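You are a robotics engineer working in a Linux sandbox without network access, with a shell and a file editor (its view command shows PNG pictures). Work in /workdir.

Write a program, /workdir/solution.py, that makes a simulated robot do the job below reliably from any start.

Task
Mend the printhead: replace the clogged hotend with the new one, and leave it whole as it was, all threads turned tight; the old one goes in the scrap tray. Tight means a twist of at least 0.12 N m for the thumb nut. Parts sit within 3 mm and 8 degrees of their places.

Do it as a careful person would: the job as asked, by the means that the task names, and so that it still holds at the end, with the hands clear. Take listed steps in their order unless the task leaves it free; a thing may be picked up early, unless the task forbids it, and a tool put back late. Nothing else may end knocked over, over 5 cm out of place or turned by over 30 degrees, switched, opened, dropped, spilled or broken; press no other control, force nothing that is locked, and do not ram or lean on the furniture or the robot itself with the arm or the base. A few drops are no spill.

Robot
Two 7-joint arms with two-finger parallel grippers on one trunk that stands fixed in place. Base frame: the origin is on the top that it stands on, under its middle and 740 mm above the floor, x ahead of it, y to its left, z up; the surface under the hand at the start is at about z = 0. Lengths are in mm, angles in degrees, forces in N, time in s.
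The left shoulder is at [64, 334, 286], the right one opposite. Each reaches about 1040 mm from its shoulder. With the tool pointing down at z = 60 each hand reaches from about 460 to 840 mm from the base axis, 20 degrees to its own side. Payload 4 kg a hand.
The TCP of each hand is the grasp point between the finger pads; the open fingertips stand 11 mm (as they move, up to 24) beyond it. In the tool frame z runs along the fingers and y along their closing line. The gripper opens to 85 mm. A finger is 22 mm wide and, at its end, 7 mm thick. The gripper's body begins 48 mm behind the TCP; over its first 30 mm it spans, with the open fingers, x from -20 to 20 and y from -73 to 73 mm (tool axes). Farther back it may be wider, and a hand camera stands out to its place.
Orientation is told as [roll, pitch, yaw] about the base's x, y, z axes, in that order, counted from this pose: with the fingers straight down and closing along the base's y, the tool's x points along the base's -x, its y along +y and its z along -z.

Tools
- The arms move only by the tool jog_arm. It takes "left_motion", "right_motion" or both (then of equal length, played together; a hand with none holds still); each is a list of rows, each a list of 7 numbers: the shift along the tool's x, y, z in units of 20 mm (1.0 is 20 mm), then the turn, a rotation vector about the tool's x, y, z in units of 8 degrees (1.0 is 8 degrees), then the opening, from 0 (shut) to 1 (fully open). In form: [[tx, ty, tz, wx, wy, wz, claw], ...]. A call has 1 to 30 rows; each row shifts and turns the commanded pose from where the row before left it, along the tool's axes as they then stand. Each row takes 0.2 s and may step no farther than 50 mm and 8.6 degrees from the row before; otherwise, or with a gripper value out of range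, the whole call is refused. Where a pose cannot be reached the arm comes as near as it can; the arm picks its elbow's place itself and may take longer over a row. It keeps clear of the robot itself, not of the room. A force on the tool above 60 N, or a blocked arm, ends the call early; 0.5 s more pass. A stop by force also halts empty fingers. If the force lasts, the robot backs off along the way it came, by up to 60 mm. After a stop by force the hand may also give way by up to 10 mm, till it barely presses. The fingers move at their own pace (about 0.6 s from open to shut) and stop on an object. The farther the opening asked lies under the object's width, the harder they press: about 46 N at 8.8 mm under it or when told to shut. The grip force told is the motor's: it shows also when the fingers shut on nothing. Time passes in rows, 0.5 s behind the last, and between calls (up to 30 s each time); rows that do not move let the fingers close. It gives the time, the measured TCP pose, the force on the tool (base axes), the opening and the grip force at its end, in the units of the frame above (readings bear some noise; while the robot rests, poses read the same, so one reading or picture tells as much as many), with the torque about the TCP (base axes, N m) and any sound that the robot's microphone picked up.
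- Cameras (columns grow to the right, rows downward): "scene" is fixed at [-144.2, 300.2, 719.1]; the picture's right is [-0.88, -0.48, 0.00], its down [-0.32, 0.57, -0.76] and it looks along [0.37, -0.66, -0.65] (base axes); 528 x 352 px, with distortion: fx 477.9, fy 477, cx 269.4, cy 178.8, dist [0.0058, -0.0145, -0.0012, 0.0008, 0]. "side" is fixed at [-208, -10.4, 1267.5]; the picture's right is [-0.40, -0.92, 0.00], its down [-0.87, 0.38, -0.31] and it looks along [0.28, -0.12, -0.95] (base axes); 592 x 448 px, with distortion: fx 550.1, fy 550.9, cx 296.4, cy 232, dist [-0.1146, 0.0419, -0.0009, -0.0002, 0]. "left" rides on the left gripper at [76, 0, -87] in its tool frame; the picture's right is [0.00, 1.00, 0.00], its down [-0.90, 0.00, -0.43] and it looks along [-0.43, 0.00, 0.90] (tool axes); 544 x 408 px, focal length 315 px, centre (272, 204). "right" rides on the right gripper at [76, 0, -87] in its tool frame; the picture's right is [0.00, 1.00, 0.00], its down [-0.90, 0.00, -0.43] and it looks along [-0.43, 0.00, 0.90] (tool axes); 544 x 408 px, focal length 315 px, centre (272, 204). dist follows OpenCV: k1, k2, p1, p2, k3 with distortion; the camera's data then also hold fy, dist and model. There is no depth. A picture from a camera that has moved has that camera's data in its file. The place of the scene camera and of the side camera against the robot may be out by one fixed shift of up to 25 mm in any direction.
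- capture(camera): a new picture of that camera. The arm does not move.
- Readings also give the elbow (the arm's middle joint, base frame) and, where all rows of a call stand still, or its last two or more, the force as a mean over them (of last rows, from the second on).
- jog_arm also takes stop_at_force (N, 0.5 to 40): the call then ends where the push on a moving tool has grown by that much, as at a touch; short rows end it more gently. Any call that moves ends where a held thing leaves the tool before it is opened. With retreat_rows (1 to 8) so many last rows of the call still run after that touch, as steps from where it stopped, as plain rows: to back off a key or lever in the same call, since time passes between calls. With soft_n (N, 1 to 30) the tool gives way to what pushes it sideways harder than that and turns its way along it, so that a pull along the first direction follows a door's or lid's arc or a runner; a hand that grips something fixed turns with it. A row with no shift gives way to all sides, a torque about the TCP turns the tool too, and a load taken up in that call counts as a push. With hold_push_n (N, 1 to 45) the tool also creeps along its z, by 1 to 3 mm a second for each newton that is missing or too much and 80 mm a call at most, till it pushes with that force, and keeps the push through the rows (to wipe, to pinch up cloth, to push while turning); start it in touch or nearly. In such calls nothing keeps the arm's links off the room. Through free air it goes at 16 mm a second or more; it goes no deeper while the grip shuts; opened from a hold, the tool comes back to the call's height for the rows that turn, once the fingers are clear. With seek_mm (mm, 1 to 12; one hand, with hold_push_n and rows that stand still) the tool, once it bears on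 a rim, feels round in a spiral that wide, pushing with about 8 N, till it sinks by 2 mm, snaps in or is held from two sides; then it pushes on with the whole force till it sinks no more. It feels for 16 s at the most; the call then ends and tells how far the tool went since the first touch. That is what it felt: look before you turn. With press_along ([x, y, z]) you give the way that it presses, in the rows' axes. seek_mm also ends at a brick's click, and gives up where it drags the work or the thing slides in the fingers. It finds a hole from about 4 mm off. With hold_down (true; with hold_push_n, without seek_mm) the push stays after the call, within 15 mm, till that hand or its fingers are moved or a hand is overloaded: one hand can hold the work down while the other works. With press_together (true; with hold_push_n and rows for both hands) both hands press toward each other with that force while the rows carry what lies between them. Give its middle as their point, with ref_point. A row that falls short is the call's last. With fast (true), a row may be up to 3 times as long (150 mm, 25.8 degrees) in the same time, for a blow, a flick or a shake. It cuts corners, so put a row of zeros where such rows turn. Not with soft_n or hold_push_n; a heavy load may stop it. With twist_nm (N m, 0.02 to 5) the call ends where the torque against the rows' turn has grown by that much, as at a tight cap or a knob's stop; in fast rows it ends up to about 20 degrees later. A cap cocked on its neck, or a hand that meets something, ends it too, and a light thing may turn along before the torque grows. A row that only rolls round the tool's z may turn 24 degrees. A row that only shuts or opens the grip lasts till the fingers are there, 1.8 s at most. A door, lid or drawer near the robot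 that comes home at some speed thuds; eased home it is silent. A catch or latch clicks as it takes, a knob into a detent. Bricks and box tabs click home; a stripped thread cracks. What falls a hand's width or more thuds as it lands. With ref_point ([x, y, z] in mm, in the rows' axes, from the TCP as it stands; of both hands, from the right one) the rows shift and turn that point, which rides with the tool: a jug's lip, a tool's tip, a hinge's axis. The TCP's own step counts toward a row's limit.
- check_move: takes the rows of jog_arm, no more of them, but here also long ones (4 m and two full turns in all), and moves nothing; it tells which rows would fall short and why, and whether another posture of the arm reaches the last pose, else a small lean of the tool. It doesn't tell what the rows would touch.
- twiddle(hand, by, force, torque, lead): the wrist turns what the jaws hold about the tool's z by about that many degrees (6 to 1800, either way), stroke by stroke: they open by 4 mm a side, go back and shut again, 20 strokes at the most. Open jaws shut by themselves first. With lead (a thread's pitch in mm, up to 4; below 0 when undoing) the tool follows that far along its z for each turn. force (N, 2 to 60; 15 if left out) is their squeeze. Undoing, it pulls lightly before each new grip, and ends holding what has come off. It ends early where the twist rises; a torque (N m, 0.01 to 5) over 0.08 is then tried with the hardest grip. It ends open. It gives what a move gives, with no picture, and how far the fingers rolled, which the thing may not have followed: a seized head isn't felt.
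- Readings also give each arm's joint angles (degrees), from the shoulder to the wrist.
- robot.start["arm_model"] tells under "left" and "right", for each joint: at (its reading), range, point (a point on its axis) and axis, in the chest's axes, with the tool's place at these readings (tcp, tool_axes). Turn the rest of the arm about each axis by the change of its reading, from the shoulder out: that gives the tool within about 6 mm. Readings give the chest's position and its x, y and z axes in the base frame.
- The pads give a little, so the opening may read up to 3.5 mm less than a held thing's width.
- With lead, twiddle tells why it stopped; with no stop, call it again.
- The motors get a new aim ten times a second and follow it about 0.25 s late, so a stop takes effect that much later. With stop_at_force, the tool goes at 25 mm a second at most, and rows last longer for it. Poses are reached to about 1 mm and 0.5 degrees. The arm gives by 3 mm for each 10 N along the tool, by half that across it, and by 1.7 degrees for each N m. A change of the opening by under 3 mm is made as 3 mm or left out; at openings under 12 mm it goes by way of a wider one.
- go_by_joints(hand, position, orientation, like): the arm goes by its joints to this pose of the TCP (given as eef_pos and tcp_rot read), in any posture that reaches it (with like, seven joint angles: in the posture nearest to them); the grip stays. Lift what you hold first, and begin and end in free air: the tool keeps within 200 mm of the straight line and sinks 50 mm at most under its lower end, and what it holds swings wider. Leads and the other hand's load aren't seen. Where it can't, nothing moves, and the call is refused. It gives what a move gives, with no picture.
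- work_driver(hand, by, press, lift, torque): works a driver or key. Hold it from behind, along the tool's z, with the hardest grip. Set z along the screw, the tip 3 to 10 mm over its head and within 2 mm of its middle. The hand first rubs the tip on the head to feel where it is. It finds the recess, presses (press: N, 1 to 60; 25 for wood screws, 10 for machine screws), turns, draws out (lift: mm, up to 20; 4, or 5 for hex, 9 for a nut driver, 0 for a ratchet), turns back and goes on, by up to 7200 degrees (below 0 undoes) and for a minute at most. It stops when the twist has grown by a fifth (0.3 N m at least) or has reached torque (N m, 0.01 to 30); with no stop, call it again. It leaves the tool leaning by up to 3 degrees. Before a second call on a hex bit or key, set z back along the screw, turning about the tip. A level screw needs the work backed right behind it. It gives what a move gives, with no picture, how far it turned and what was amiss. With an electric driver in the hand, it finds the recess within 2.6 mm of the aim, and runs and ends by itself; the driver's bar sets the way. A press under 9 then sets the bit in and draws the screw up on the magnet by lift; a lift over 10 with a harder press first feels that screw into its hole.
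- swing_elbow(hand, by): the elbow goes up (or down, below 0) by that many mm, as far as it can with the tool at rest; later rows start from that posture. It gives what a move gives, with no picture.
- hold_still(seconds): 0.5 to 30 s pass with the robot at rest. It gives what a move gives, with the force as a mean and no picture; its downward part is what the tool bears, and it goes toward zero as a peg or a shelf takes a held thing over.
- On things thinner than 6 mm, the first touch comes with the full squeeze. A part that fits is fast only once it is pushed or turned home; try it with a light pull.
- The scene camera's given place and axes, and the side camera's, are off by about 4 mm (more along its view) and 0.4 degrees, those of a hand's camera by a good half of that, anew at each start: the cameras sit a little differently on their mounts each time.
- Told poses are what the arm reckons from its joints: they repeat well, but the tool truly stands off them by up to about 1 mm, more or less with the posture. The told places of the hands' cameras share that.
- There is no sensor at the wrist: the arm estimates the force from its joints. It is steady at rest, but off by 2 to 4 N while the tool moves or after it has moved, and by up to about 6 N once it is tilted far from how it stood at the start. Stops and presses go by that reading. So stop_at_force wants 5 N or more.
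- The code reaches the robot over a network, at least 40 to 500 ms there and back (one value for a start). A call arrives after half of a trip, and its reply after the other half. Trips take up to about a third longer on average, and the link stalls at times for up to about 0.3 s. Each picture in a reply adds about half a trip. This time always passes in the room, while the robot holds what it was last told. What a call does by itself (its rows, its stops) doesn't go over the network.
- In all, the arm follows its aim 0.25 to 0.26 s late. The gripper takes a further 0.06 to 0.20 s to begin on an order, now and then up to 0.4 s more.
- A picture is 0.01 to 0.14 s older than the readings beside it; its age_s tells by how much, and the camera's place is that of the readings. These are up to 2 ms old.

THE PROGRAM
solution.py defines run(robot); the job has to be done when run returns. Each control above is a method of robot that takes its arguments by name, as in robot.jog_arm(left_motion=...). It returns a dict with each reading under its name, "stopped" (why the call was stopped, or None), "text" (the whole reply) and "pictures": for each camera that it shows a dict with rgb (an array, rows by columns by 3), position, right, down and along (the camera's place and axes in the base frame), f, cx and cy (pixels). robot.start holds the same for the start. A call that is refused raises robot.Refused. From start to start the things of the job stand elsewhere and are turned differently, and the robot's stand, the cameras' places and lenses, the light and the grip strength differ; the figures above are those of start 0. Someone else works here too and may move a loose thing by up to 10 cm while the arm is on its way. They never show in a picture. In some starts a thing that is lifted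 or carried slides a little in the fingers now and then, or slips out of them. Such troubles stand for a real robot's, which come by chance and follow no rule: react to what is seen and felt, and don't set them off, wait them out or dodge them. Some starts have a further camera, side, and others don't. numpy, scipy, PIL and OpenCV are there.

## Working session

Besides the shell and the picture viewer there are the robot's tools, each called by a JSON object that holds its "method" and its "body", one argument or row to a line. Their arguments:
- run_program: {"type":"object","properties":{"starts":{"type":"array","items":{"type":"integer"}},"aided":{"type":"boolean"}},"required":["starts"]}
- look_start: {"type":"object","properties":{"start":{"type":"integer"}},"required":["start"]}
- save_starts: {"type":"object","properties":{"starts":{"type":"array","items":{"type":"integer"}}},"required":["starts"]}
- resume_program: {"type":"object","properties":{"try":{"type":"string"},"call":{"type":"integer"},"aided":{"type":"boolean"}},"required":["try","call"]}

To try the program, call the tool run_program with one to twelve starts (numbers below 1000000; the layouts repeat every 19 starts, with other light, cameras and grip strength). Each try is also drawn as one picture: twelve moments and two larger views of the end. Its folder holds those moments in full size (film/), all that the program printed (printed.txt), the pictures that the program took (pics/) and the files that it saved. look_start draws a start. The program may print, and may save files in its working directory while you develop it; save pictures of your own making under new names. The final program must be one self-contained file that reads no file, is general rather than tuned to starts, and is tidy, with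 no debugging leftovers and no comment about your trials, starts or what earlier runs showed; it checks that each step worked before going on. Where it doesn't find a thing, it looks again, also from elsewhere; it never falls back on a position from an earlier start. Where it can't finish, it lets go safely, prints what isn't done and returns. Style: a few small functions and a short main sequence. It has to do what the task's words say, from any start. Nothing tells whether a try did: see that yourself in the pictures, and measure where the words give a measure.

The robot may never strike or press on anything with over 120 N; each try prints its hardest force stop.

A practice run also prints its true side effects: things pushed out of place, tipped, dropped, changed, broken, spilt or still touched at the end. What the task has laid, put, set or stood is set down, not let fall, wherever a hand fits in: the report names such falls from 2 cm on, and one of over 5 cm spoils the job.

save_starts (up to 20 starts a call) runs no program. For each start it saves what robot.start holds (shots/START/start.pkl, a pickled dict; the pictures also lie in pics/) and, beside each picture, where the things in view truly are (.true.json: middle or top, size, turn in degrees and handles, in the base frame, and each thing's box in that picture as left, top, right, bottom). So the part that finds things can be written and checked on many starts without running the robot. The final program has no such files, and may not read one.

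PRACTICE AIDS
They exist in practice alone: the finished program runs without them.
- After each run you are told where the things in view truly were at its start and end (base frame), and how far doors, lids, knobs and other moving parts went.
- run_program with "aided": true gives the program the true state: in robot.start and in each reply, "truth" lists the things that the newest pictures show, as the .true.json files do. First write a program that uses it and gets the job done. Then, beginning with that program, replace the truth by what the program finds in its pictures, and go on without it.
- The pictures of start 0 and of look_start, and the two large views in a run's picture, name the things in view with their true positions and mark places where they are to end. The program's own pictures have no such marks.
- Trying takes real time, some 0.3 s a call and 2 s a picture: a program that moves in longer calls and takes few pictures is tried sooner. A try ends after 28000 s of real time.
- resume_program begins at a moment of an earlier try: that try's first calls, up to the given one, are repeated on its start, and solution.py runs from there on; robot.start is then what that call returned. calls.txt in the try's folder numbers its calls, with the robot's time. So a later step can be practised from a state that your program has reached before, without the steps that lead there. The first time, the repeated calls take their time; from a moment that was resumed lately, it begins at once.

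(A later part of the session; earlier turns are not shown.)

```bash
cd /workdir && grep -n "bring clogged" runs/013_start4/log.txt | head; awk '/bring clogged/{f=1} f{print; n++} n>50{exit}' runs/013_start4/log.txt | cut -c1-260
```

```text
483: 618.0 > bring clogged hotend tray_places 
 618.0 > bring clogged hotend tray_places 
 618.0 > pick clogged hotend (7.5 0.0 29.6 y0.0 t22) (7.5 0.0 29.6 y0.0 t22) 
 622.1      jog l 13  [178.9, -301.3, 125.0] [-0.2, -22.2, -179.8] g 29.1 0.1 F [0.1, -0.6, 0.5] T -0.04 q [66, 61, -10, 42, -11, 83, -69]  
 623.0      jog l 1  [178.9, -301.1, 124.9] [-0.2, -22.2, -179.8] g 29.1 0.1 F [-0.1, -0.9, 0.6] T -0.13 q [66, 61, -10, 42, -11, 83, -69]  
 623.0    pic 20 new[241, -589, 7]/-69/0 clamp[344, -112, 3]/-90/0 cover[235, -58, 6]/-89/0 nut[321, -280, 6]/-7/0 nut[329, -223, 6]/0/0 clo[158, -300, 43]/-90/0 tray[298, -430, 11]/4/0
 624.1      jog l 1  [177.7, -299.2, 125.2] [-0.2, -22.2, -179.8] g 29.1 0.0 F [0.5, 0.1, 0.8] T 0.03 q [66, 61, -10, 43, -11, 83, -69]  
 626.7      jog l 10 {'stop_at_force': 8} [177.8, -299.5, 76.7] [-0.2, -22.2, -179.8] g 29.1 0.0 F [0.7, 0.5, 1.9] T 0.15 q [66, 64, -10, 46, -11, 77, -68]  
 628.6      jog l 6 {'stop_at_force': 7} [177.6, -299.5, 65.4] [-0.2, -22.2, -179.8] g 29.1 0.2 F [-1.3, -0.6, 0.6] T -0.12 q [66, 65, -10, 46, -11, 76, -67]  
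 629.8      jog l 1  [177.6, -299.7, 65.4] [0.2, -21.7, -179.9] g 28.1 38.2 F [-0.2, -1.1, 1.1] T -0.33 q [66, 64, -10, 47, -11, 75, -67]  
 629.8 < pick !! the clogged hotend is not in the fingers | new[241, -589, 7]/-69/0 clamp[344, -112, 3]/-90/0 cover[235, -58, 6]/-89/0 nut[321, -280, 6]/-7/0 nut[329, -223, 6]/0/0 clo[158, -300, 43]/-90/0 tray[298, -430, 11]/4/0
 629.8 > recover clogged hotend 
 631.4      jog l 2  [177.5, -299.4, 124.7] [0.1, -22.2, -179.8] g 28.9 0.0 F [-0.2, 1.0, 1.0] T 0.11 q [66, 61, -10, 43, -12, 82, -69]  
 631.4 > search clogged hotend 
 633.5      jog l 5  [187.7, -299.3, 170.0] [0.0, 0.0, 179.9] g 60.1 0.0 F [0.0, -1.1, 0.4] T -0.08 q [78, 52, -1, 48, 0, 78, -78]  
 634.4      jog l 1  [187.7, -299.4, 169.8] [0.0, 0.0, 179.9] g 60.1 0.0 F [0.0, -1.0, 0.4] T -0.09 q [78, 52, -1, 48, 0, 78, -78]  
 634.4    pic 21 new[241, -589, 7]/-69/0 clamp[344, -112, 3]/-90/0 cover[235, -58, 6]/-89/0 nut[321, -280, 6]/-7/0 nut[329, -223, 6]/0/0 clo[158, -300, 43]/-90/0 tray[298, -430, 11]/4/0
 634.4 > search scrap tray 
 638.2      jog l 11  [240.1, -128.9, 329.9] [0.0, -0.1, 179.9] g 85.3 0.1 F [1.1, -0.8, -0.4] T -0.27 q [67, 25, -1, 69, 0, 85, -68]  
 639.0      jog l 1  [239.8, -129.2, 329.9] [0.0, -0.1, 179.9] g 85.3 0.1 F [1.1, -1.0, -0.2] T -0.26 q [67, 25, -1, 69, 0, 85, -68]  
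 639.0    pic 22 new[241, -589, 7]/-69/0 clamp[344, -112, 3]/-90/0 cover[235, -58, 6]/-89/0 nut[321, -280, 6]/-7/0 nut[329, -223, 6]/0/0 clo[158, -300, 43]/-90/0 tray[298, -430, 11]/4/0
 641.0      jog l 4  [118.9, -129.4, 329.6] [0.0, 0.0, 179.9] g 85.3 0.0 F [1.6, 0.0, -0.2] T -0.18 q [79, 21, -4, 76, 1, 82, -83]  
 641.9      jog l 1  [119.4, -129.4, 329.6] [0.0, -0.1, 179.9] g 85.3 0.2 F [1.6, -0.1, -0.1] T -0.18 q [79, 21, -4, 75, 1, 82, -83]  
 641.9    pic 23 new[241, -589, 7]/-69/0 clamp[344, -112, 3]/-90/0 cover[235, -58, 6]/-89/0 nut[321, -280, 6]/-7/0 nut[329, -223, 6]/0/0 clo[158, -300, 43]/-90/0
 644.5      jog l 7  [239.2, 51.1, 329.3] [0.1, -0.1, 179.9] g 85.3 0.0 F [0.1, 0.0, -0.9] T -0.14 q [58, 3, 1, 99, 0, 77, -56]  
 645.4      jog l 1  [239.4, 51.2, 329.5] [0.0, -0.1, 179.9] g 85.3 0.0 F [0.0, -0.4, -0.4] T -0.1 q [58, 3, 1, 99, 0, 77, -56]  
 645.4    pic 24 new[241, -589, 7]/-69/0 clamp[344, -112, 3]/-90/0 cover[235, -58, 6]/-89/0 nut[321, -280, 6]/-7/0 nut[329, -223, 6]/0/0 clo[158, -300, 43]/-90/0
 645.4     chk (row 2: joint 6 at its end (1 is at the shoulder); short by 11.0 mm and 0.0 degrees; anoth
 645.4     chk (row 3: joint 4 at its end (1 is at the shoulder); short by 67.0 mm and 13.0 degrees; anot
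 645.4 > pick clogged hotend (5.2 0.0 29.6 y0.0 t15) (5.2 0.0 29.6 y0.0 t15) 
 645.4     chk (row 2: joint 6 at its end (1 is at the shoulder); short by 11.0 mm and 0.0 degrees; anoth
 650.9      jog l 18  [176.5, -300.5, 124.4] [-0.2, -14.8, -179.7] g 28.9 0.0 F [1.3, -0.4, 0.9] T 0.03 q [71, 58, -2, 47, -12, 79, -70]  
 651.7      jog l 1  [176.6, -300.0, 124.9] [0.0, -14.9, -179.7] g 28.9 0.1 F [1.7, -0.1, 0.8] T 0.02 q [71, 58, -2, 47, -12, 78, -70]  
 651.7    pic 25 new[241, -589, 7]/-69/0 clamp[344, -112, 3]/-90/0 cover[235, -58, 6]/-89/0 nut[321, -280, 6]/-7/0 nut[329, -223, 6]/0/0 clo[158, -300, 43]/-90/0 tray[298, -430, 11]/4/0
 652.8      jog l 1  [175.0, -300.7, 125.2] [0.1, -14.9, 179.8] g 28.9 0.1 F [-0.9, -1.2, 1.6] T -0.11 q [71, 58, -2, 47, -12, 79, -70]  
 655.5      jog l 10 {'stop_at_force': 8} [175.1, -300.5, 77.0] [0.0, -14.9, 179.8] g 28.9 0.0 F [0.8, -0.5, 1.3] T -0.08 q [71, 61, -2, 50, -12, 73, -68]  
 657.3      jog l 6 {'stop_at_force': 7} [175.1, -300.9, 65.8] [0.0, -14.9, 179.8] g 28.9 0.1 F [-1.9, -0.2, 1.0] T -0.03 q [71, 61, -2, 51, -12, 72, -68]  
 658.4      jog l 1  [175.1, -300.0, 65.6] [-0.2, -14.9, 179.8] g 26.8 38.1 F [0.5, 4.1, 1.4] T 0.17 q [71, 61, -2, 50, -12, 72, -68]  
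 658.4 < pick !! the clogged hotend is not in the fingers | new[241, -589, 7]/-69/0 clamp[344, -112, 3]/-90/0 cover[235, -58, 6]/-89/0 nut[321, -280, 6]/-7/0 nut[329, -223, 6]/0/0 clo[158, -300, 43]/-90/0 tray[298, -430, 11]/4/0
 658.4 > recover clogged hotend 
 659.9      jog l 2  [174.8, -300.7, 125.4] [-0.1, -14.8, 179.8] g 28.3 0.1 F [1.0, 0.3, 1.5] T -0.06 q [71, 58, -2, 47, -12, 79, -70]  
 659.9 > search clogged hotend 
 661.7      jog l 4  [185.5, -300.3, 170.6] [0.1, -0.1, 179.9] g 60.3 0.0 F [0.9, -1.0, -0.4] T -0.12 q [80, 52, 3, 48, -3, 78, -76]  
 662.6      jog l 1  [185.4, -300.3, 170.3] [0.1, -0.1, 179.9] g 60.3 0.1 F [0.7, -1.0, -0.6] T -0.11 q [80, 52, 3, 48, -3, 78, -76]  
 662.6    pic 26 new[241, -589, 7]/-69/0 clamp[344, -112, 3]/-90/0 cover[235, -58, 6]/-89/0 nut[321, -280, 6]/-7/0 nut[329, -223, 6]/0/0 clo[158, -300, 43]/-90/0 tray[298, -430, 11]/4/0
 662.6 > search scrap tray 
 666.3      jog l 11  [239.6, -129.4, 330.0] [0.3, -0.1, 179.9] g 85.3 0.0 F [1.1, -1.4, 0.3] T -0.1 q [70, 25, 3, 69, -1, 84, -67]  
 667.1      jog l 1  [239.6, -130.5, 329.9] [0.0, -0.1, 179.9] g 85.3 0.2 F [1.4, -1.1, -0.2] T -0.06 q [70, 25, 3, 69, -1, 85, -67]  
 667.1    pic 27 new[241, -589, 7]/-69/0 clamp[344, -112, 3]/-90/0 cover[235, -58, 6]/-89/0 nut[321, -280, 6]/-7/0 nut[329, -223, 6]/0/0 clo[158, -300, 43]/-90/0 tray[298, -430, 11]/4/0
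 669.1      jog l 4  [119.5, -129.8, 330.0] [0.1, 0.0, 179.8] g 85.3 0.2 F [0.8, 0.1, 1.0] T 0.02 q [82, 21, 0, 76, 0, 82, -82]  
 670.0      jog l 1  [120.2, -129.7, 329.7] [0.1, -0.1, 179.9] g 85.3 0.0 F [0.7, 0.2, 1.0] T 0.02 q [82, 21, 0, 76, 0, 82, -82]  
 670.0    pic 28 new[241, -589, 7]/-69/0 clamp[344, -112, 3]/-90/0 cover[235, -58, 6]/-89/0 nut[321, -280, 6]/-7/0 nut[329, -223, 6]/0/0 clo[158, -300, 43]/-90/0
```

```bash
cd /workdir && tail -40 runs/013_start17/log.txt | cut -c1-260
```

```text
 737.1      jog l 1  [175.6, -339.5, 100.3] [0.6, -7.8, 134.8] g 17.2 45.1 F [-2.6, -4.0, 1.4] T -0.19 q [77, 71, 0, 21, -4, 93, -32]  
 740.4      jog l 13 {'twist_nm': 0.4} [175.7, -328.3, 99.8] [-0.6, -8.0, -135.0] g 17.2 45.4 F [-4.1, 9.3, 2.1] T -0.14 q [81, 57, 12, 53, -18, 67, -113]  
 740.4 < stroke 89.99999999999993 | nut[260, -178, 6]/174/0 nut[170, -334, 77]/29/0
 741.6      jog l 2 {'stop_at_force': 7} [175.6, -328.6, 101.9] [-0.7, -7.7, -134.8] g 17.2 44.7 F [-3.5, 8.3, -3.1] T -0.22 q [81, 57, 12, 53, -18, 68, -113]  
 742.6      jog l 1 {'stop_at_force': 6} [175.6, -328.6, 102.0] [-0.7, -7.8, -134.9] g 17.2 44.5 F [-3.9, 7.2, -2.9] T -0.22 q [81, 57, 12, 53, -18, 68, -113]  
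 742.6 > stroke right thumb nut  
 744.2      jog l 1  [176.0, -328.2, 102.0] [-0.7, -7.8, -134.7] g 28.4 0.2 F [0.0, 0.4, -1.2] T -0.18 q [81, 57, 12, 53, -18, 68, -113]  
 748.0      jog l 14  [177.8, -337.9, 99.9] [0.4, -8.1, 135.0] g 28.4 0.1 F [0.8, 1.5, -1.7] T 0.03 q [77, 71, -1, 20, -3, 94, -33]  
 749.1      jog l 1  [176.0, -339.5, 100.9] [0.7, -7.9, 134.9] g 17.2 44.9 F [-2.3, -3.4, -2.2] T -0.1 q [77, 71, -1, 21, -3, 93, -33]  
 752.5      jog l 13 {'twist_nm': 0.4} [176.1, -328.1, 100.2] [-1.1, -7.7, -134.9] g 17.2 44.8 F [-5.5, 11.6, 3.7] T -0.32 q [80, 57, 11, 52, -17, 68, -113]  
 752.5 < stroke 89.99999999999993 | nut[260, -178, 6]/174/0 nut[170, -334, 77]/119/1
 753.6      jog l 2 {'stop_at_force': 7} [176.1, -328.0, 100.5] [-1.0, -7.7, -134.8] g 17.2 44.7 F [-6.0, 9.5, -1.7] T -0.3 q [80, 57, 11, 52, -17, 68, -113]  
 754.5      jog l 1 {'stop_at_force': 6} [176.0, -327.9, 101.0] [-1.0, -7.7, -134.8] g 17.2 45.3 F [-5.9, 9.6, -1.8] T -0.3 q [80, 57, 11, 52, -17, 68, -113]  
 754.5 > stroke right thumb nut  
 756.1      jog l 1  [176.3, -327.7, 100.9] [-1.1, -7.8, -134.7] g 28.4 0.0 F [-1.7, -0.1, 0.1] T -0.4 q [80, 57, 11, 52, -17, 68, -113]  
 759.8      jog l 14  [178.9, -337.4, 99.7] [0.2, -7.9, 134.9] g 28.4 0.0 F [-0.9, 1.0, -1.5] T -0.15 q [77, 71, -2, 21, -2, 94, -33]  
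 760.9      jog l 1  [176.2, -339.9, 101.2] [0.6, -7.8, 134.8] g 17.2 45.1 F [-3.6, -3.7, -1.7] T -0.07 q [77, 71, -2, 21, -2, 93, -33]  
 764.7      jog l 13 {'twist_nm': 0.4} [176.2, -327.8, 100.8] [-1.2, -8.2, -135.0] g 17.2 44.6 F [-4.7, 13.1, 5.3] T -0.13 q [80, 57, 9, 53, -17, 68, -113]  
 764.7 < stroke 89.99999999999993 | nut[260, -178, 6]/174/0 nut[170, -334, 77]/-151/0
 765.8      jog l 2 {'stop_at_force': 7} [176.2, -327.9, 101.0] [-1.3, -7.9, -135.0] g 17.2 44.7 F [-4.7, 9.6, -2.5] T -0.1 q [80, 57, 10, 52, -17, 68, -114]  
 766.8      jog l 1 {'stop_at_force': 6} [176.2, -327.9, 101.2] [-1.3, -7.9, -135.0] g 17.2 44.8 F [-4.7, 9.7, -2.3] T -0.1 q [80, 57, 10, 52, -17, 68, -114]  
 766.8 > stroke right thumb nut  
 768.3      jog l 1  [176.4, -327.6, 100.7] [-1.3, -7.9, -134.8] g 28.4 0.1 F [-0.5, 0.4, -1.2] T -0.08 q [80, 57, 10, 52, -17, 68, -114]  
 771.9      jog l 14  [178.8, -337.3, 100.3] [0.4, -8.1, 134.8] g 28.4 0.1 F [-1.4, -0.9, -1.0] T -0.24 q [77, 71, -3, 20, -1, 94, -33]  
 773.0      jog l 1  [176.1, -339.6, 101.2] [0.9, -7.9, 134.7] g 18.1 44.6 F [-3.9, -4.8, -0.7] T -0.06 q [77, 71, -3, 21, -2, 93, -33]  
 776.4      jog l 13 {'twist_nm': 0.4} [175.8, -328.0, 100.5] [-1.0, -8.0, -135.2] g 18.1 45.0 F [-4.7, 12.3, 4.6] T -0.19 q [80, 57, 9, 53, -16, 67, -114]  
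 776.4 < stroke 89.99999999999993 | nut[260, -178, 6]/174/0 nut[170, -334, 77]/-72/1
 777.6      jog l 2 {'stop_at_force': 7} [176.1, -328.0, 101.2] [-1.1, -7.8, -135.1] g 18.1 44.7 F [-4.9, 9.4, -2.4] T -0.16 q [80, 57, 9, 52, -16, 68, -114]  
 778.5      jog l 1 {'stop_at_force': 6} [176.1, -328.0, 101.4] [-1.1, -7.8, -135.1] g 18.1 44.7 F [-4.8, 9.6, -2.1] T -0.16 q [80, 57, 9, 52, -16, 68, -114]  
 778.5 > stroke right thumb nut  
 780.1      jog l 1  [176.2, -327.9, 101.5] [-1.1, -7.8, -135.1] g 27.6 0.1 F [0.2, 0.4, -0.7] T -0.1 q [80, 57, 9, 52, -16, 68, -114]  
 783.7      jog l 14  [180.2, -337.5, 100.3] [0.2, -8.0, 135.0] g 27.6 0.2 F [0.0, 0.4, -1.8] T -0.09 q [77, 71, -3, 20, -1, 94, -33]  
 785.0      jog l 1  [176.1, -340.1, 100.5] [0.7, -7.8, 134.7] g 17.6 45.1 F [-3.8, -5.6, -0.6] T -0.15 q [77, 71, -3, 20, -1, 93, -33]  
 790.0      jog l 13 {'twist_nm': 0.4} [190.7, -331.9, 98.9] [0.5, -7.8, -134.3] g 0.0 36.6 F [0.4, -0.3, -1.3] T -0.03 q [79, 57, 9, 52, -15, 66, -114] stopped in row 13 (left hand): the held thing left the tool; the commanded pose is now the measured one 
 790.0 < stroke 89.99999999999993 | nut[260, -178, 6]/174/0 nut[170, -334, 77]/115/0
 791.3      jog l 2 {'stop_at_force': 7} [190.3, -331.4, 105.5] [0.4, -7.9, -134.4] g 0.0 36.2 F [0.3, -0.7, -1.3] T -0.04 q [79, 56, 9, 52, -15, 67, -114]  
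 792.3      jog l 1 {'stop_at_force': 6} [190.5, -331.4, 105.0] [0.4, -7.9, -134.4] g 0.0 36.2 F [0.2, -0.8, -1.4] T -0.04 q [79, 56, 9, 52, -15, 67, -114]  
 792.3 < unscrew 2969.9999999999986 | 
 794.0      jog l 5 {'stop_at_force': 9} [190.0, -331.4, 125.5] [0.4, -7.9, -134.4] g 0.0 35.7 F [0.1, -0.8, -1.4] T -0.13 q [79, 55, 9, 51, -15, 69, -115]  
 795.0      jog l 1 {'stop_at_force': 8} [190.0, -331.3, 125.2] [0.4, -7.9, -134.4] g 0.0 35.9 F [-0.1, -0.7, -1.5] T -0.19 q [79, 55, 9, 51, -15, 69, -115]  
```

```bash
cd /workdir && grep -h "< felt_twist" runs/013_start0/log.txt runs/013_start2/log.txt | cut -c1-200; grep -A3 "> pick clogged" runs/013_start4/log.txt | grep "> pick"; grep -B1 "< pick !!" runs/013_start4/log.txt | grep jog | cut -c1-130; awk '/> screw_down/{f=1} f{print; n++} n>130{exit}' runs/013_start2/log.txt | cut -c1-190 | sed 's/ q \[.*\]//'
```

```text
 835.5 < felt_twist 0.05375 | nut[170, -66, 72]/-146/0 nut[297, 76, 6]/83/0
 880.7 < felt_twist -0.03375 | nut[170, -66, 71]/165/0 nut[297, 76, 6]/83/0
 926.4 < felt_twist 0.022499999999999992 | nut[170, -66, 70]/124/0 nut[297, 76, 6]/83/0
 973.4 < felt_twist 0.11375000000000002 | nut[170, -66, 70]/57/0 nut[297, 76, 6]/83/0
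 741.4 < felt_twist -0.016250000000000014 | nut[170, -66, 72]/-146/0 nut[121, 55, 6]/83/0
 782.7 < felt_twist 0.10375000000000001 | nut[170, -66, 71]/165/0 nut[121, 55, 6]/83/0
 823.7 < felt_twist 0.023750000000000004 | nut[170, -66, 70]/126/0 nut[121, 55, 6]/83/0
 873.8 < felt_twist 0.3075 | nut[170, -66, 70]/100/0 nut[121, 55, 6]/83/0
 618.0 > pick clogged hotend (7.5 0.0 29.6 y0.0 t22) (7.5 0.0 29.6 y0.0 t22) 
 645.4 > pick clogged hotend (5.2 0.0 29.6 y0.0 t15) (5.2 0.0 29.6 y0.0 t15) 
 673.5 > pick clogged hotend (7.5 -0.0 29.6 y180.0 t22) (7.5 -0.0 29.6 y180.0 t22) 
 710.0 > pick clogged hotend (7.5 0.0 29.6 y0.0 t22) (7.5 0.0 29.6 y0.0 t22) 
 739.2 > pick clogged hotend (5.2 0.0 29.6 y0.0 t15) (5.2 0.0 29.6 y0.0 t15) 
 767.6 > pick clogged hotend (7.5 -0.0 29.6 y180.0 t22) (7.5 -0.0 29.6 y180.0 t22) 
 803.5 > pick clogged hotend (7.5 0.0 29.6 y0.0 t22) (7.5 0.0 29.6 y0.0 t22) 
 831.9 > pick clogged hotend (5.2 0.0 29.6 y0.0 t15) (5.2 0.0 29.6 y0.0 t15) 
 860.2 > pick clogged hotend (7.5 -0.0 29.6 y180.0 t22) (7.5 -0.0 29.6 y180.0 t22) 
 896.5 > pick clogged hotend (7.5 0.0 29.6 y0.0 t22) (7.5 0.0 29.6 y0.0 t22) 
 629.8      jog l 1  [177.6, -299.7, 65.4] [0.2, -21.7, -179.9] g 28.1 38.2 F [-0.2, -1.1, 1.1] T -0.33 q [66, 64, -10, 47, -11, 7
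 658.4      jog l 1  [175.1, -300.0, 65.6] [-0.2, -14.9, 179.8] g 26.8 38.1 F [0.5, 4.1, 1.4] T 0.17 q [71, 61, -2, 50, -12, 72, -
 690.1      jog l 1  [176.7, -299.8, 65.5] [0.1, 22.1, -0.1] g 28.1 37.4 F [-0.6, 3.3, 2.2] T 0.22 q [59, 67, -30, 46, 7, 76, 103]
 723.9      jog l 1  [178.0, -299.9, 66.3] [-0.1, -22.1, -180.0] g 26.0 37.9 F [-0.1, 1.2, -0.2] T 0.04 q [72, 64, 9, 47, -29, 79,
 752.8      jog l 1  [174.9, -299.6, 66.1] [0.3, -15.3, -180.0] g 25.2 37.9 F [1.2, -2.8, 0.5] T -0.3 q [78, 61, 16, 52, -29, 74, 
 784.3      jog l 1  [177.4, -300.1, 65.9] [0.3, 22.0, 0.7] g 27.6 37.9 F [-0.3, -1.0, 4.0] T -0.4 q [65, 65, -11, 46, -10, 76, 11
 816.6      jog l 1  [177.6, -299.9, 65.7] [0.1, -22.1, -179.1] g 28.1 37.3 F [-0.2, -2.1, 1.8] T -0.08 q [78, 65, 26, 48, -44, 82
 845.1      jog l 1  [175.3, -299.6, 65.3] [0.2, -15.2, -179.3] g 28.1 38.0 F [1.1, 1.3, 0.0] T -0.02 q [84, 63, 31, 53, -43, 78, 
 877.2      jog l 1  [177.7, -299.6, 65.7] [-0.1, 22.0, 1.2] g 27.6 38.4 F [0.5, -4.5, 2.1] T -0.23 q [70, 63, 3, 48, -24, 76, 117
 909.7      jog l 1  [177.4, -300.0, 65.3] [-0.1, -21.7, -179.2] g 28.3 37.9 F [-1.3, 2.8, 0.7] T 0.35 q [82, 66, 36, 48, -52, 86,
 592.3 > screw_down left thumb nut  
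 592.3 > reach_for left thumb nut 
 597.2      jog l 14  [169.9, -65.7, 125.0] [-0.2, 0.1, 67.4] g 28.5 0.0 F [2.1, -0.2, -0.2] T 0.08  
 598.1      jog l 1  [169.9, -65.7, 125.0] [-0.1, 0.1, 67.6] g 28.5 0.0 F [1.7, -0.2, -0.3] T 0.08  
 598.1    pic 35 new[158, -100, 43]/-90/0 clamp[170, -101, 53]/-90/0 cover[170, -101, 61]/-90/0 nut[170, -66, 77]/78/0 nut[121, 55, 6]/83/0 clo[244, -329, 11]/172/0 tray[243, -329, 11]/-98/0
 599.9      jog l 4 {'stop_at_force': 8} [170.0, -65.9, 105.0] [-0.1, 0.1, 67.6] g 28.5 0.1 F [1.2, 0.5, 0.7] T 0.02  
 601.9      jog l 6 {'stop_at_force': 7} [169.6, -66.1, 92.8] [-0.1, 0.1, 67.6] g 28.5 0.0 F [1.2, -0.7, 0.9] T -0.08  
 601.9 > stroke left thumb nut  {'press': 1}
 602.8      jog l 1  [169.7, -66.4, 93.1] [-0.1, 0.1, 67.6] g 28.5 0.1 F [1.2, -0.8, 1.0] T -0.08  
 605.1      jog l 6  [169.4, -66.6, 93.6] [0.1, 0.1, 157.8] g 28.5 0.1 F [0.0, 0.1, -1.7] T -0.11  
 606.4      jog l 1  [170.0, -66.2, 93.4] [0.0, 0.1, 157.6] g 17.5 43.0 F [0.6, 1.9, -1.5] T -0.11  
 609.4      jog l 9 {'twist_nm': 0.4} [169.9, -66.1, 93.0] [-0.1, -0.3, -22.8] g 17.5 42.6 F [-2.9, 2.2, 1.3] T 0.04  
 609.4 < stroke 180.00000000000017 | nut[170, -66, 77]/-101/0 nut[121, 55, 6]/83/0
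 610.7      jog l 2 {'stop_at_force': 7} [169.9, -66.1, 93.0] [-0.1, -0.1, -22.6] g 17.5 43.1 F [-1.4, 0.9, 0.4] T 0.02 stopped in row 2 (left hand): the for
 610.7 > stroke left thumb nut  {'press': 0.5}
 611.8      jog l 1  [170.0, -66.2, 93.1] [-0.1, -0.1, -22.6] g 28.0 0.0 F [-0.7, 0.2, 0.4] T 0.04  
 615.2      jog l 10  [169.6, -66.6, 92.9] [0.2, -0.1, 157.7] g 28.0 0.0 F [-0.5, 0.1, 0.4] T 0.08  
 616.5      jog l 1  [170.1, -66.2, 93.4] [0.1, -0.2, 157.5] g 17.5 43.1 F [-0.3, 1.6, 0.8] T 0.07  
 619.5      jog l 9 {'twist_nm': 0.4} [169.9, -66.1, 92.9] [0.0, -0.2, -22.8] g 17.2 43.2 F [-1.9, 1.0, 0.0] T -0.1  
 619.5 < stroke 180.00000000000017 | nut[170, -66, 76]/80/0 nut[121, 55, 6]/83/0
 619.5 > stroke left thumb nut  {'press': 0.5}
 620.8      jog l 1  [170.0, -66.2, 93.0] [-0.1, -0.1, -22.3] g 28.0 0.1 F [0.2, -0.9, -0.2] T -0.12  
 624.0      jog l 10  [169.1, -66.0, 93.8] [0.1, -0.1, 157.9] g 28.0 0.0 F [-0.5, -0.2, 0.4] T 0.01  
 625.2      jog l 1  [169.5, -65.6, 93.5] [0.0, -0.1, 157.7] g 17.2 42.1 F [0.3, 0.0, 0.6] T 0.0  
 628.2      jog l 9 {'twist_nm': 0.4} [170.6, -66.2, 93.0] [-0.1, -0.4, -22.5] g 17.2 42.9 F [0.7, -1.3, -0.4] T -0.07  
 628.2 < stroke 180.00000000000017 | nut[170, -66, 76]/-99/0 nut[121, 55, 6]/83/0
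 628.2 > stroke left thumb nut  {'press': 0.5}
 629.5      jog l 1  [169.7, -65.4, 93.1] [0.1, 0.1, -22.5] g 28.0 0.2 F [0.5, -1.3, -1.2] T -0.11  
 632.7      jog l 10  [169.6, -66.3, 93.2] [-0.1, 0.1, 157.9] g 28.0 0.1 F [-0.3, 0.0, -0.2] T -0.15  
 634.0      jog l 1  [169.8, -66.0, 92.9] [-0.2, 0.1, 157.7] g 17.2 42.9 F [0.0, -0.1, -0.2] T -0.11  
 637.5      jog l 9 {'twist_nm': 0.4} [170.1, -66.1, 92.4] [0.0, -0.3, -22.4] g 17.2 42.6 F [-1.8, 1.8, 0.1] T 0.03  
 637.5 < stroke 180.00000000000017 | nut[170, -66, 76]/82/0 nut[121, 55, 6]/83/0
 637.5 > stroke left thumb nut  {'press': 0.5}
 638.8      jog l 1  [169.8, -65.9, 92.5] [0.1, -0.1, -22.3] g 28.0 0.1 F [0.1, 0.8, 0.4] T -0.01  
 642.0      jog l 10  [169.6, -66.2, 92.9] [-0.2, 0.0, 157.9] g 28.0 0.0 F [1.0, 0.1, -0.3] T -0.05  
 643.2      jog l 1  [170.3, -66.1, 92.9] [-0.3, 0.0, 157.7] g 17.2 43.2 F [1.3, 0.2, -0.1] T -0.02  
 646.1      jog l 9 {'twist_nm': 0.4} [170.0, -65.8, 92.5] [-0.2, -0.2, -22.6] g 17.2 42.8 F [-0.9, 0.3, -0.4] T -0.04  
 646.1 < stroke 180.00000000000017 | nut[170, -66, 75]/-98/0 nut[121, 55, 6]/83/0
 646.1 > stroke left thumb nut  {'press': 0.5}
 647.3      jog l 1  [169.9, -66.1, 92.7] [-0.1, 0.1, -22.3] g 28.5 0.0 F [1.2, 0.6, -1.5] T -0.07  
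 650.5      jog l 10  [168.9, -66.2, 93.5] [0.1, 0.1, 157.9] g 28.5 0.1 F [-0.1, -0.9, -0.6] T 0.04  
 651.8      jog l 1  [169.5, -65.8, 93.1] [0.0, 0.0, 157.7] g 17.2 42.9 F [0.5, -1.7, -0.2] T 0.14  
 654.8      jog l 9 {'twist_nm': 0.4} [170.4, -66.0, 92.2] [-0.1, -0.3, -22.7] g 17.2 43.1 F [-2.1, 0.3, 0.3] T -0.05  
 654.8 < stroke 180.00000000000017 | nut[170, -66, 75]/82/0 nut[121, 55, 6]/83/0
 654.8 > stroke left thumb nut  {'press': 0.5}
 655.9      jog l 1  [170.1, -65.9, 92.5] [0.1, 0.2, -22.3] g 28.5 0.0 F [0.4, -0.9, 0.8] T 0.0  
 659.3      jog l 10  [169.5, -65.4, 93.4] [0.2, -0.1, 157.7] g 28.5 0.0 F [-0.2, -0.6, -0.1] T -0.05  
 660.7      jog l 1  [170.0, -65.9, 93.4] [-0.2, 0.1, 157.6] g 17.2 43.0 F [0.6, -0.5, 0.1] T 0.04  
 663.6      jog l 9 {'twist_nm': 0.4} [169.9, -65.8, 93.0] [0.0, -0.3, -22.6] g 17.2 42.8 F [-1.9, 1.9, -0.1] T -0.01  
 663.6 < stroke 180.00000000000017 | nut[170, -66, 74]/-98/0 nut[121, 55, 6]/83/0
 663.6 > stroke left thumb nut  {'press': 0.5}
 664.8      jog l 1  [169.5, -66.0, 92.2] [0.0, 0.1, -22.4] g 28.5 0.1 F [0.1, 0.4, 0.2] T 0.08  
 668.1      jog l 10  [169.6, -66.1, 93.4] [0.0, 0.0, 157.7] g 28.5 0.1 F [0.4, -0.8, 0.9] T 0.0  
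 669.4      jog l 1  [170.2, -66.1, 93.4] [0.0, 0.0, 157.6] g 17.2 42.6 F [0.3, -0.4, 1.1] T 0.0  
 672.4      jog l 9 {'twist_nm': 0.4} [170.0, -66.0, 93.0] [0.0, -0.4, -22.8] g 17.2 42.8 F [-1.7, 1.8, -0.1] T -0.08  
 672.4 < stroke 180.00000000000017 | nut[170, -66, 74]/82/0 nut[121, 55, 6]/83/0
 672.4 > stroke left thumb nut  {'press': 0.5}
 673.7      jog l 1  [170.2, -66.1, 93.0] [0.0, -0.1, -22.1] g 28.5 0.1 F [-0.1, -0.6, 0.3] T -0.16  
 676.9      jog l 10  [169.4, -66.6, 93.4] [0.1, -0.1, 157.8] g 28.5 0.1 F [-0.9, -0.1, -0.2] T -0.03  
 678.0      jog l 1  [170.2, -66.2, 93.2] [0.0, -0.1, 157.6] g 17.2 42.7 F [0.2, 0.6, 0.1] T -0.02  
 681.0      jog l 9 {'twist_nm': 0.4} [170.1, -66.1, 92.8] [0.0, -0.3, -22.8] g 17.2 42.2 F [-2.2, 2.8, -0.3] T 0.0  
 681.0 < stroke 180.00000000000017 | nut[170, -66, 74]/-98/0 nut[121, 55, 6]/83/0
 681.0 > stroke left thumb nut  {'press': 0.5}
 682.1      jog l 1  [170.2, -66.5, 92.9] [0.1, 0.2, -22.4] g 28.5 0.0 F [0.0, -0.4, -0.6] T 0.0  
 685.3      jog l 10  [169.3, -66.2, 93.1] [0.2, -0.2, 157.8] g 28.5 0.0 F [0.1, 1.2, -0.8] T -0.02  
 686.6      jog l 1  [170.0, -66.0, 92.8] [0.1, -0.2, 157.6] g 17.2 42.3 F [0.0, 2.0, -0.8] T -0.07  
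 689.6      jog l 9 {'twist_nm': 0.4} [170.2, -66.1, 92.5] [0.0, -0.2, -22.8] g 17.2 43.0 F [-2.4, 0.7, 0.4] T 0.0  
 689.6 < stroke 180.00000000000017 | nut[170, -66, 73]/82/0 nut[121, 55, 6]/83/0
 689.6 > stroke left thumb nut  {'press': 0.5}
 690.7      jog l 1  [170.4, -66.1, 92.5] [0.0, -0.2, -22.3] g 28.5 0.0 F [-0.1, 0.6, 0.6] T 0.1  
 693.9      jog l 10  [169.3, -66.8, 94.0] [0.1, -0.1, 157.8] g 28.5 0.0 F [1.5, -1.5, -0.5] T 0.05  
 695.2      jog l 1  [170.2, -65.8, 93.4] [0.0, -0.1, 157.6] g 17.2 42.7 F [1.7, -1.0, -0.1] T 0.02  
 698.2      jog l 9 {'twist_nm': 0.4} [170.1, -65.8, 93.0] [0.1, -0.2, -22.7] g 17.2 42.9 F [-1.7, 2.0, -1.3] T -0.01  
 698.2 < stroke 180.00000000000017 | nut[170, -66, 73]/-98/0 nut[121, 55, 6]/83/0
 698.2 > stroke left thumb nut  {'press': 0.5}
 699.3      jog l 1  [170.1, -65.9, 93.0] [0.1, -0.2, -22.5] g 28.5 0.2 F [-0.6, 0.1, -1.2] T 0.02  
 702.5      jog l 10  [169.5, -66.1, 93.3] [-0.1, 0.1, 157.8] g 28.5 0.0 F [-0.1, -0.6, 1.2] T -0.14  
 703.9      jog l 1  [170.2, -66.2, 93.1] [-0.3, 0.1, 157.7] g 17.2 42.7 F [1.4, 0.4, 0.9] T -0.04  
 706.8      jog l 9 {'twist_nm': 0.4} [169.8, -65.9, 92.7] [0.0, -0.3, -22.8] g 17.2 42.6 F [-2.3, -0.4, 1.3] T -0.04  
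 706.8 < stroke 180.00000000000017 | nut[170, -66, 72]/82/0 nut[121, 55, 6]/83/0
 706.8 > stroke left thumb nut  {'press': 0.5}
 708.0      jog l 1  [169.9, -66.1, 92.7] [0.2, 0.3, -22.5] g 28.5 0.1 F [0.4, -0.5, 0.9] T -0.1  
 711.3      jog l 10  [169.4, -66.5, 93.5] [0.2, 0.0, 157.7] g 28.5 0.0 F [0.8, 0.2, 0.1] T -0.17  
 712.6      jog l 1  [169.9, -66.1, 93.0] [0.0, -0.1, 157.6] g 17.2 43.1 F [0.9, 0.8, 0.3] T -0.2  
 716.6      jog l 9 {'twist_nm': 0.4} [170.0, -66.1, 92.5] [0.1, 0.0, -22.6] g 17.2 43.1 F [-0.4, 0.8, -0.1] T 0.04  
 716.6 < stroke 180.00000000000017 | nut[170, -66, 72]/-98/0 nut[121, 55, 6]/83/0
 716.6 > felt_twist  
 717.8      jog l 1  [170.1, -66.2, 92.6] [0.1, 0.0, -22.5] g 28.5 0.0 F [0.6, -0.2, -0.1] T 0.04  
 721.1      jog l 10  [168.9, -66.2, 93.4] [0.0, -0.1, 157.7] g 28.5 0.1 F [0.4, -0.2, 0.4] T 0.06  
 722.1      jog l 1  [169.2, -66.0, 93.5] [0.0, -0.1, 157.6] g 28.5 0.2 F [0.4, -0.2, 0.5] T 0.06  
 723.0      jog l 1  [170.2, -65.9, 93.3] [0.0, -0.1, 151.7] g 28.5 0.1 F [0.3, 0.5, 0.6] T -0.08  
 724.0      jog l 1  [169.7, -65.9, 93.0] [-0.1, -0.2, 145.4] g 28.5 0.0 F [0.1, 0.7, 0.7] T -0.16  
 724.9      jog l 1  [170.2, -66.0, 93.1] [-0.1, -0.1, 139.6] g 28.5 0.0 F [0.0, -0.4, 0.5] T -0.03  
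 725.9      jog l 1  [170.2, -66.1, 93.2] [0.0, -0.1, 133.8] g 28.5 0.0 F [1.3, -0.7, -0.1] T -0.05  
 726.8      jog l 1  [170.0, -66.1, 92.8] [-0.1, -0.1, 127.7] g 28.5 0.0 F [0.3, -0.2, 0.0] T 0.01  
 727.8      jog l 1  [170.3, -65.6, 94.0] [0.0, -0.1, 121.5] g 28.5 0.1 F [0.6, 0.5, -0.4] T -0.06  
 728.8      jog l 1  [169.3, -66.0, 93.2] [0.0, -0.1, 115.5] g 28.5 0.0 F [-0.5, -0.5, -0.4] T -0.17  
 729.7      jog l 1  [170.0, -65.8, 92.7] [-0.1, -0.1, 109.7] g 28.5 0.1 F [0.3, 0.2, 0.2] T 0.05  
 730.7      jog l 1  [169.7, -66.0, 92.8] [0.0, -0.1, 109.8] g 28.5 0.0 F [0.3, 0.2, 0.2] T 0.06  
 732.7      jog l 4  [170.0, -65.6, 92.5] [0.1, 0.0, 158.0] g 28.5 0.0 F [-0.6, -0.2, -0.9] T -0.07  
 733.9      jog l 1  [170.3, -66.0, 93.0] [0.1, 0.0, 157.8] g 17.2 42.3 F [-0.5, 0.2, -0.3] T -0.05  
 734.8      jog l 1  [170.3, -66.0, 92.9] [0.1, 0.0, 151.6] g 17.2 43.1 F [-0.4, -0.2, -1.0] T -0.11  
 735.7      jog l 1  [170.3, -66.0, 92.9] [0.1, 0.0, 145.6] g 17.2 43.0 F [-0.1, -0.8, 0.2] T -0.08  
 736.6      jog l 1  [170.3, -66.0, 92.9] [0.1, 0.0, 139.8] g 17.2 42.6 F [-0.8, 0.4, 0.4] T -0.09  
 737.7      jog l 1  [170.3, -66.0, 92.9] [0.1, 0.0, 133.5] g 17.2 42.9 F [0.6, -0.4, 0.2] T -0.2  
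 738.6      jog l 1  [170.3, -66.0, 92.9] [0.1, 0.0, 127.6] g 17.2 43.2 F [-0.1, 0.1, 0.0] T 0.02  
 739.5      jog l 1  [170.3, -66.0, 92.9] [0.1, 0.0, 121.9] g 17.2 42.9 F [0.1, 1.2, 0.0] T -0.05  
 740.5      jog l 1  [170.3, -66.1, 92.9] [0.1, 0.0, 115.5] g 17.2 43.0 F [-1.1, 0.6, 0.8] T 0.02  
 741.4      jog l 1  [170.2, -66.1, 92.9] [0.1, 0.0, 109.5] g 17.2 43.1 F [-0.3, 0.1, 0.3] T -0.13  
 741.4 < felt_twist -0.016250000000000014 | nut[170, -66, 72]/-146/0 nut[121, 55, 6]/83/0
 741.4 > stroke left thumb nut  {'press': 0.5}
 742.5      jog l 1  [170.3, -66.1, 92.8] [0.1, 0.0, 109.5] g 28.5 0.0 F [-0.4, 0.3, 0.4] T -0.13  
 744.5      jog l 4  [170.0, -65.6, 93.2] [-0.2, -0.1, 157.9] g 28.5 0.0 F [-0.7, -0.4, 0.1] T 0.05  
 745.8      jog l 1  [169.8, -65.9, 93.1] [-0.2, -0.1, 157.7] g 18.0 42.9 F [-0.7, -1.7, 0.1] T 0.05  
 748.8      jog l 9 {'twist_nm': 0.4} [170.0, -65.9, 92.8] [0.0, -0.2, -22.3] g 18.0 42.7 F [-1.6, 2.3, 0.3] T -0.09  
 748.8 < stroke 180.00000000000017 | nut[170, -66, 71]/34/0 nut[121, 55, 6]/83/0
 748.8 > stroke left thumb nut  {'press': 0.5}
 750.1      jog l 1  [170.1, -66.0, 92.8] [0.0, -0.2, -22.3] g 27.5 0.0 F [-0.1, 0.4, 0.1] T -0.11  
 753.3      jog l 10  [169.4, -67.0, 93.3] [0.0, 0.2, 157.6] g 27.5 0.1 F [0.9, 0.4, 0.8] T -0.2  
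 754.6      jog l 1  [169.8, -65.8, 93.1] [0.1, 0.1, 157.6] g 18.0 42.1 F [1.9, 1.9, 1.9] T -0.15  
 758.1      jog l 9 {'twist_nm': 0.4} [170.2, -66.0, 92.7] [0.0, -0.2, -22.4] g 18.0 43.0 F [-1.2, 0.8, 0.0] T -0.21  
 758.1 < stroke 180.00000000000017 | nut[170, -66, 71]/-146/0 nut[121, 55, 6]/83/0
 758.1 > felt_twist  
 759.2      jog l 1  [170.3, -66.1, 92.7] [0.1, -0.2, -22.3] g 27.5 0.0 F [0.1, 0.5, 0.2] T -0.19  
 762.5      jog l 10  [169.4, -66.2, 93.2] [-0.1, 0.1, 157.8] g 27.5 0.0 F [0.0, 0.9, 0.3] T -0.15  
 763.4      jog l 1  [169.9, -65.8, 93.1] [-0.2, 0.1, 157.7] g 27.5 0.1 F [0.2, 0.9, 0.4] T -0.13  
 764.4      jog l 1  [170.0, -66.1, 93.0] [-0.2, 0.1, 151.8] g 27.5 0.1 F [0.8, 0.2, -1.1] T -0.11  
 765.3      jog l 1  [170.1, -65.9, 92.7] [-0.2, 0.1, 145.5] g 27.5 0.0 F [0.1, -0.2, -0.5] T -0.11  
 766.2      jog l 1  [170.1, -66.0, 93.7] [-0.2, 0.1, 139.7] g 27.5 0.1 F [0.0, 0.3, -0.7] T -0.18  
 767.2      jog l 1  [170.2, -65.8, 93.4] [-0.2, 0.0, 133.6] g 27.5 0.1 F [0.7, -0.5, -0.1] T -0.14  
 768.1      jog l 1  [169.7, -66.0, 93.2] [-0.3, 0.0, 127.5] g 27.5 0.0 F [0.6, 0.3, -0.9] T -0.14  
```

```bash
cd /workdir && grep -l twiddle dev/*.py; grep -h -i "twiddle" runs/*/calls.txt | head -30 | cut -c1-250; ls runs/004_start0 runs/006_start0 runs/007_start0 runs/008_start0 | head -80
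```

```text
dev/e2.py
dev/e3.py
55 139.8 s twiddle
56 143.0 s twiddle
57 209.5 s twiddle
58 276.3 s twiddle
59 295.0 s twiddle
72 379.1 s twiddle
73 446.0 s twiddle
74 512.8 s twiddle
75 531.8 s twiddle
runs/004_start0:
c1.pkl
c1.png
c2.pkl
c2.png
c3.pkl
c3.png
c4.pkl
c4.png
c5.pkl
c5.png
c6.pkl
c6.png
calls.txt
d1.pkl
d1.png
d2.pkl
d2.png
d3.pkl
d3.png
d4.pkl
d4.png
d5.pkl
d5.png
film
film.png
h1.pkl
h1.png
h2.pkl
h2.png
h3.pkl
h3.png
h4.pkl
h4.png
h5.pkl
h5.png
nutdown134.pkl
nutdown134.png
nutdown66.pkl
nutdown66.png
off134.pkl
off134.png
off66.pkl
off66.png
p1.pkl
p1.png
p2.pkl
p2.png
p3.pkl
p3.png
p4.pkl
p4.png
pics
printed.txt
solution.py
up134.pkl
up134.png
up66.pkl
up66.png

runs/006_start0:
a.pkl
a.png
b.pkl
b.png
calls.txt
film
film.png
pics
printed.txt
solution.py

runs/007_start0:
a.pkl
a.png
calls.txt
film
film.png
pics
printed.txt
```

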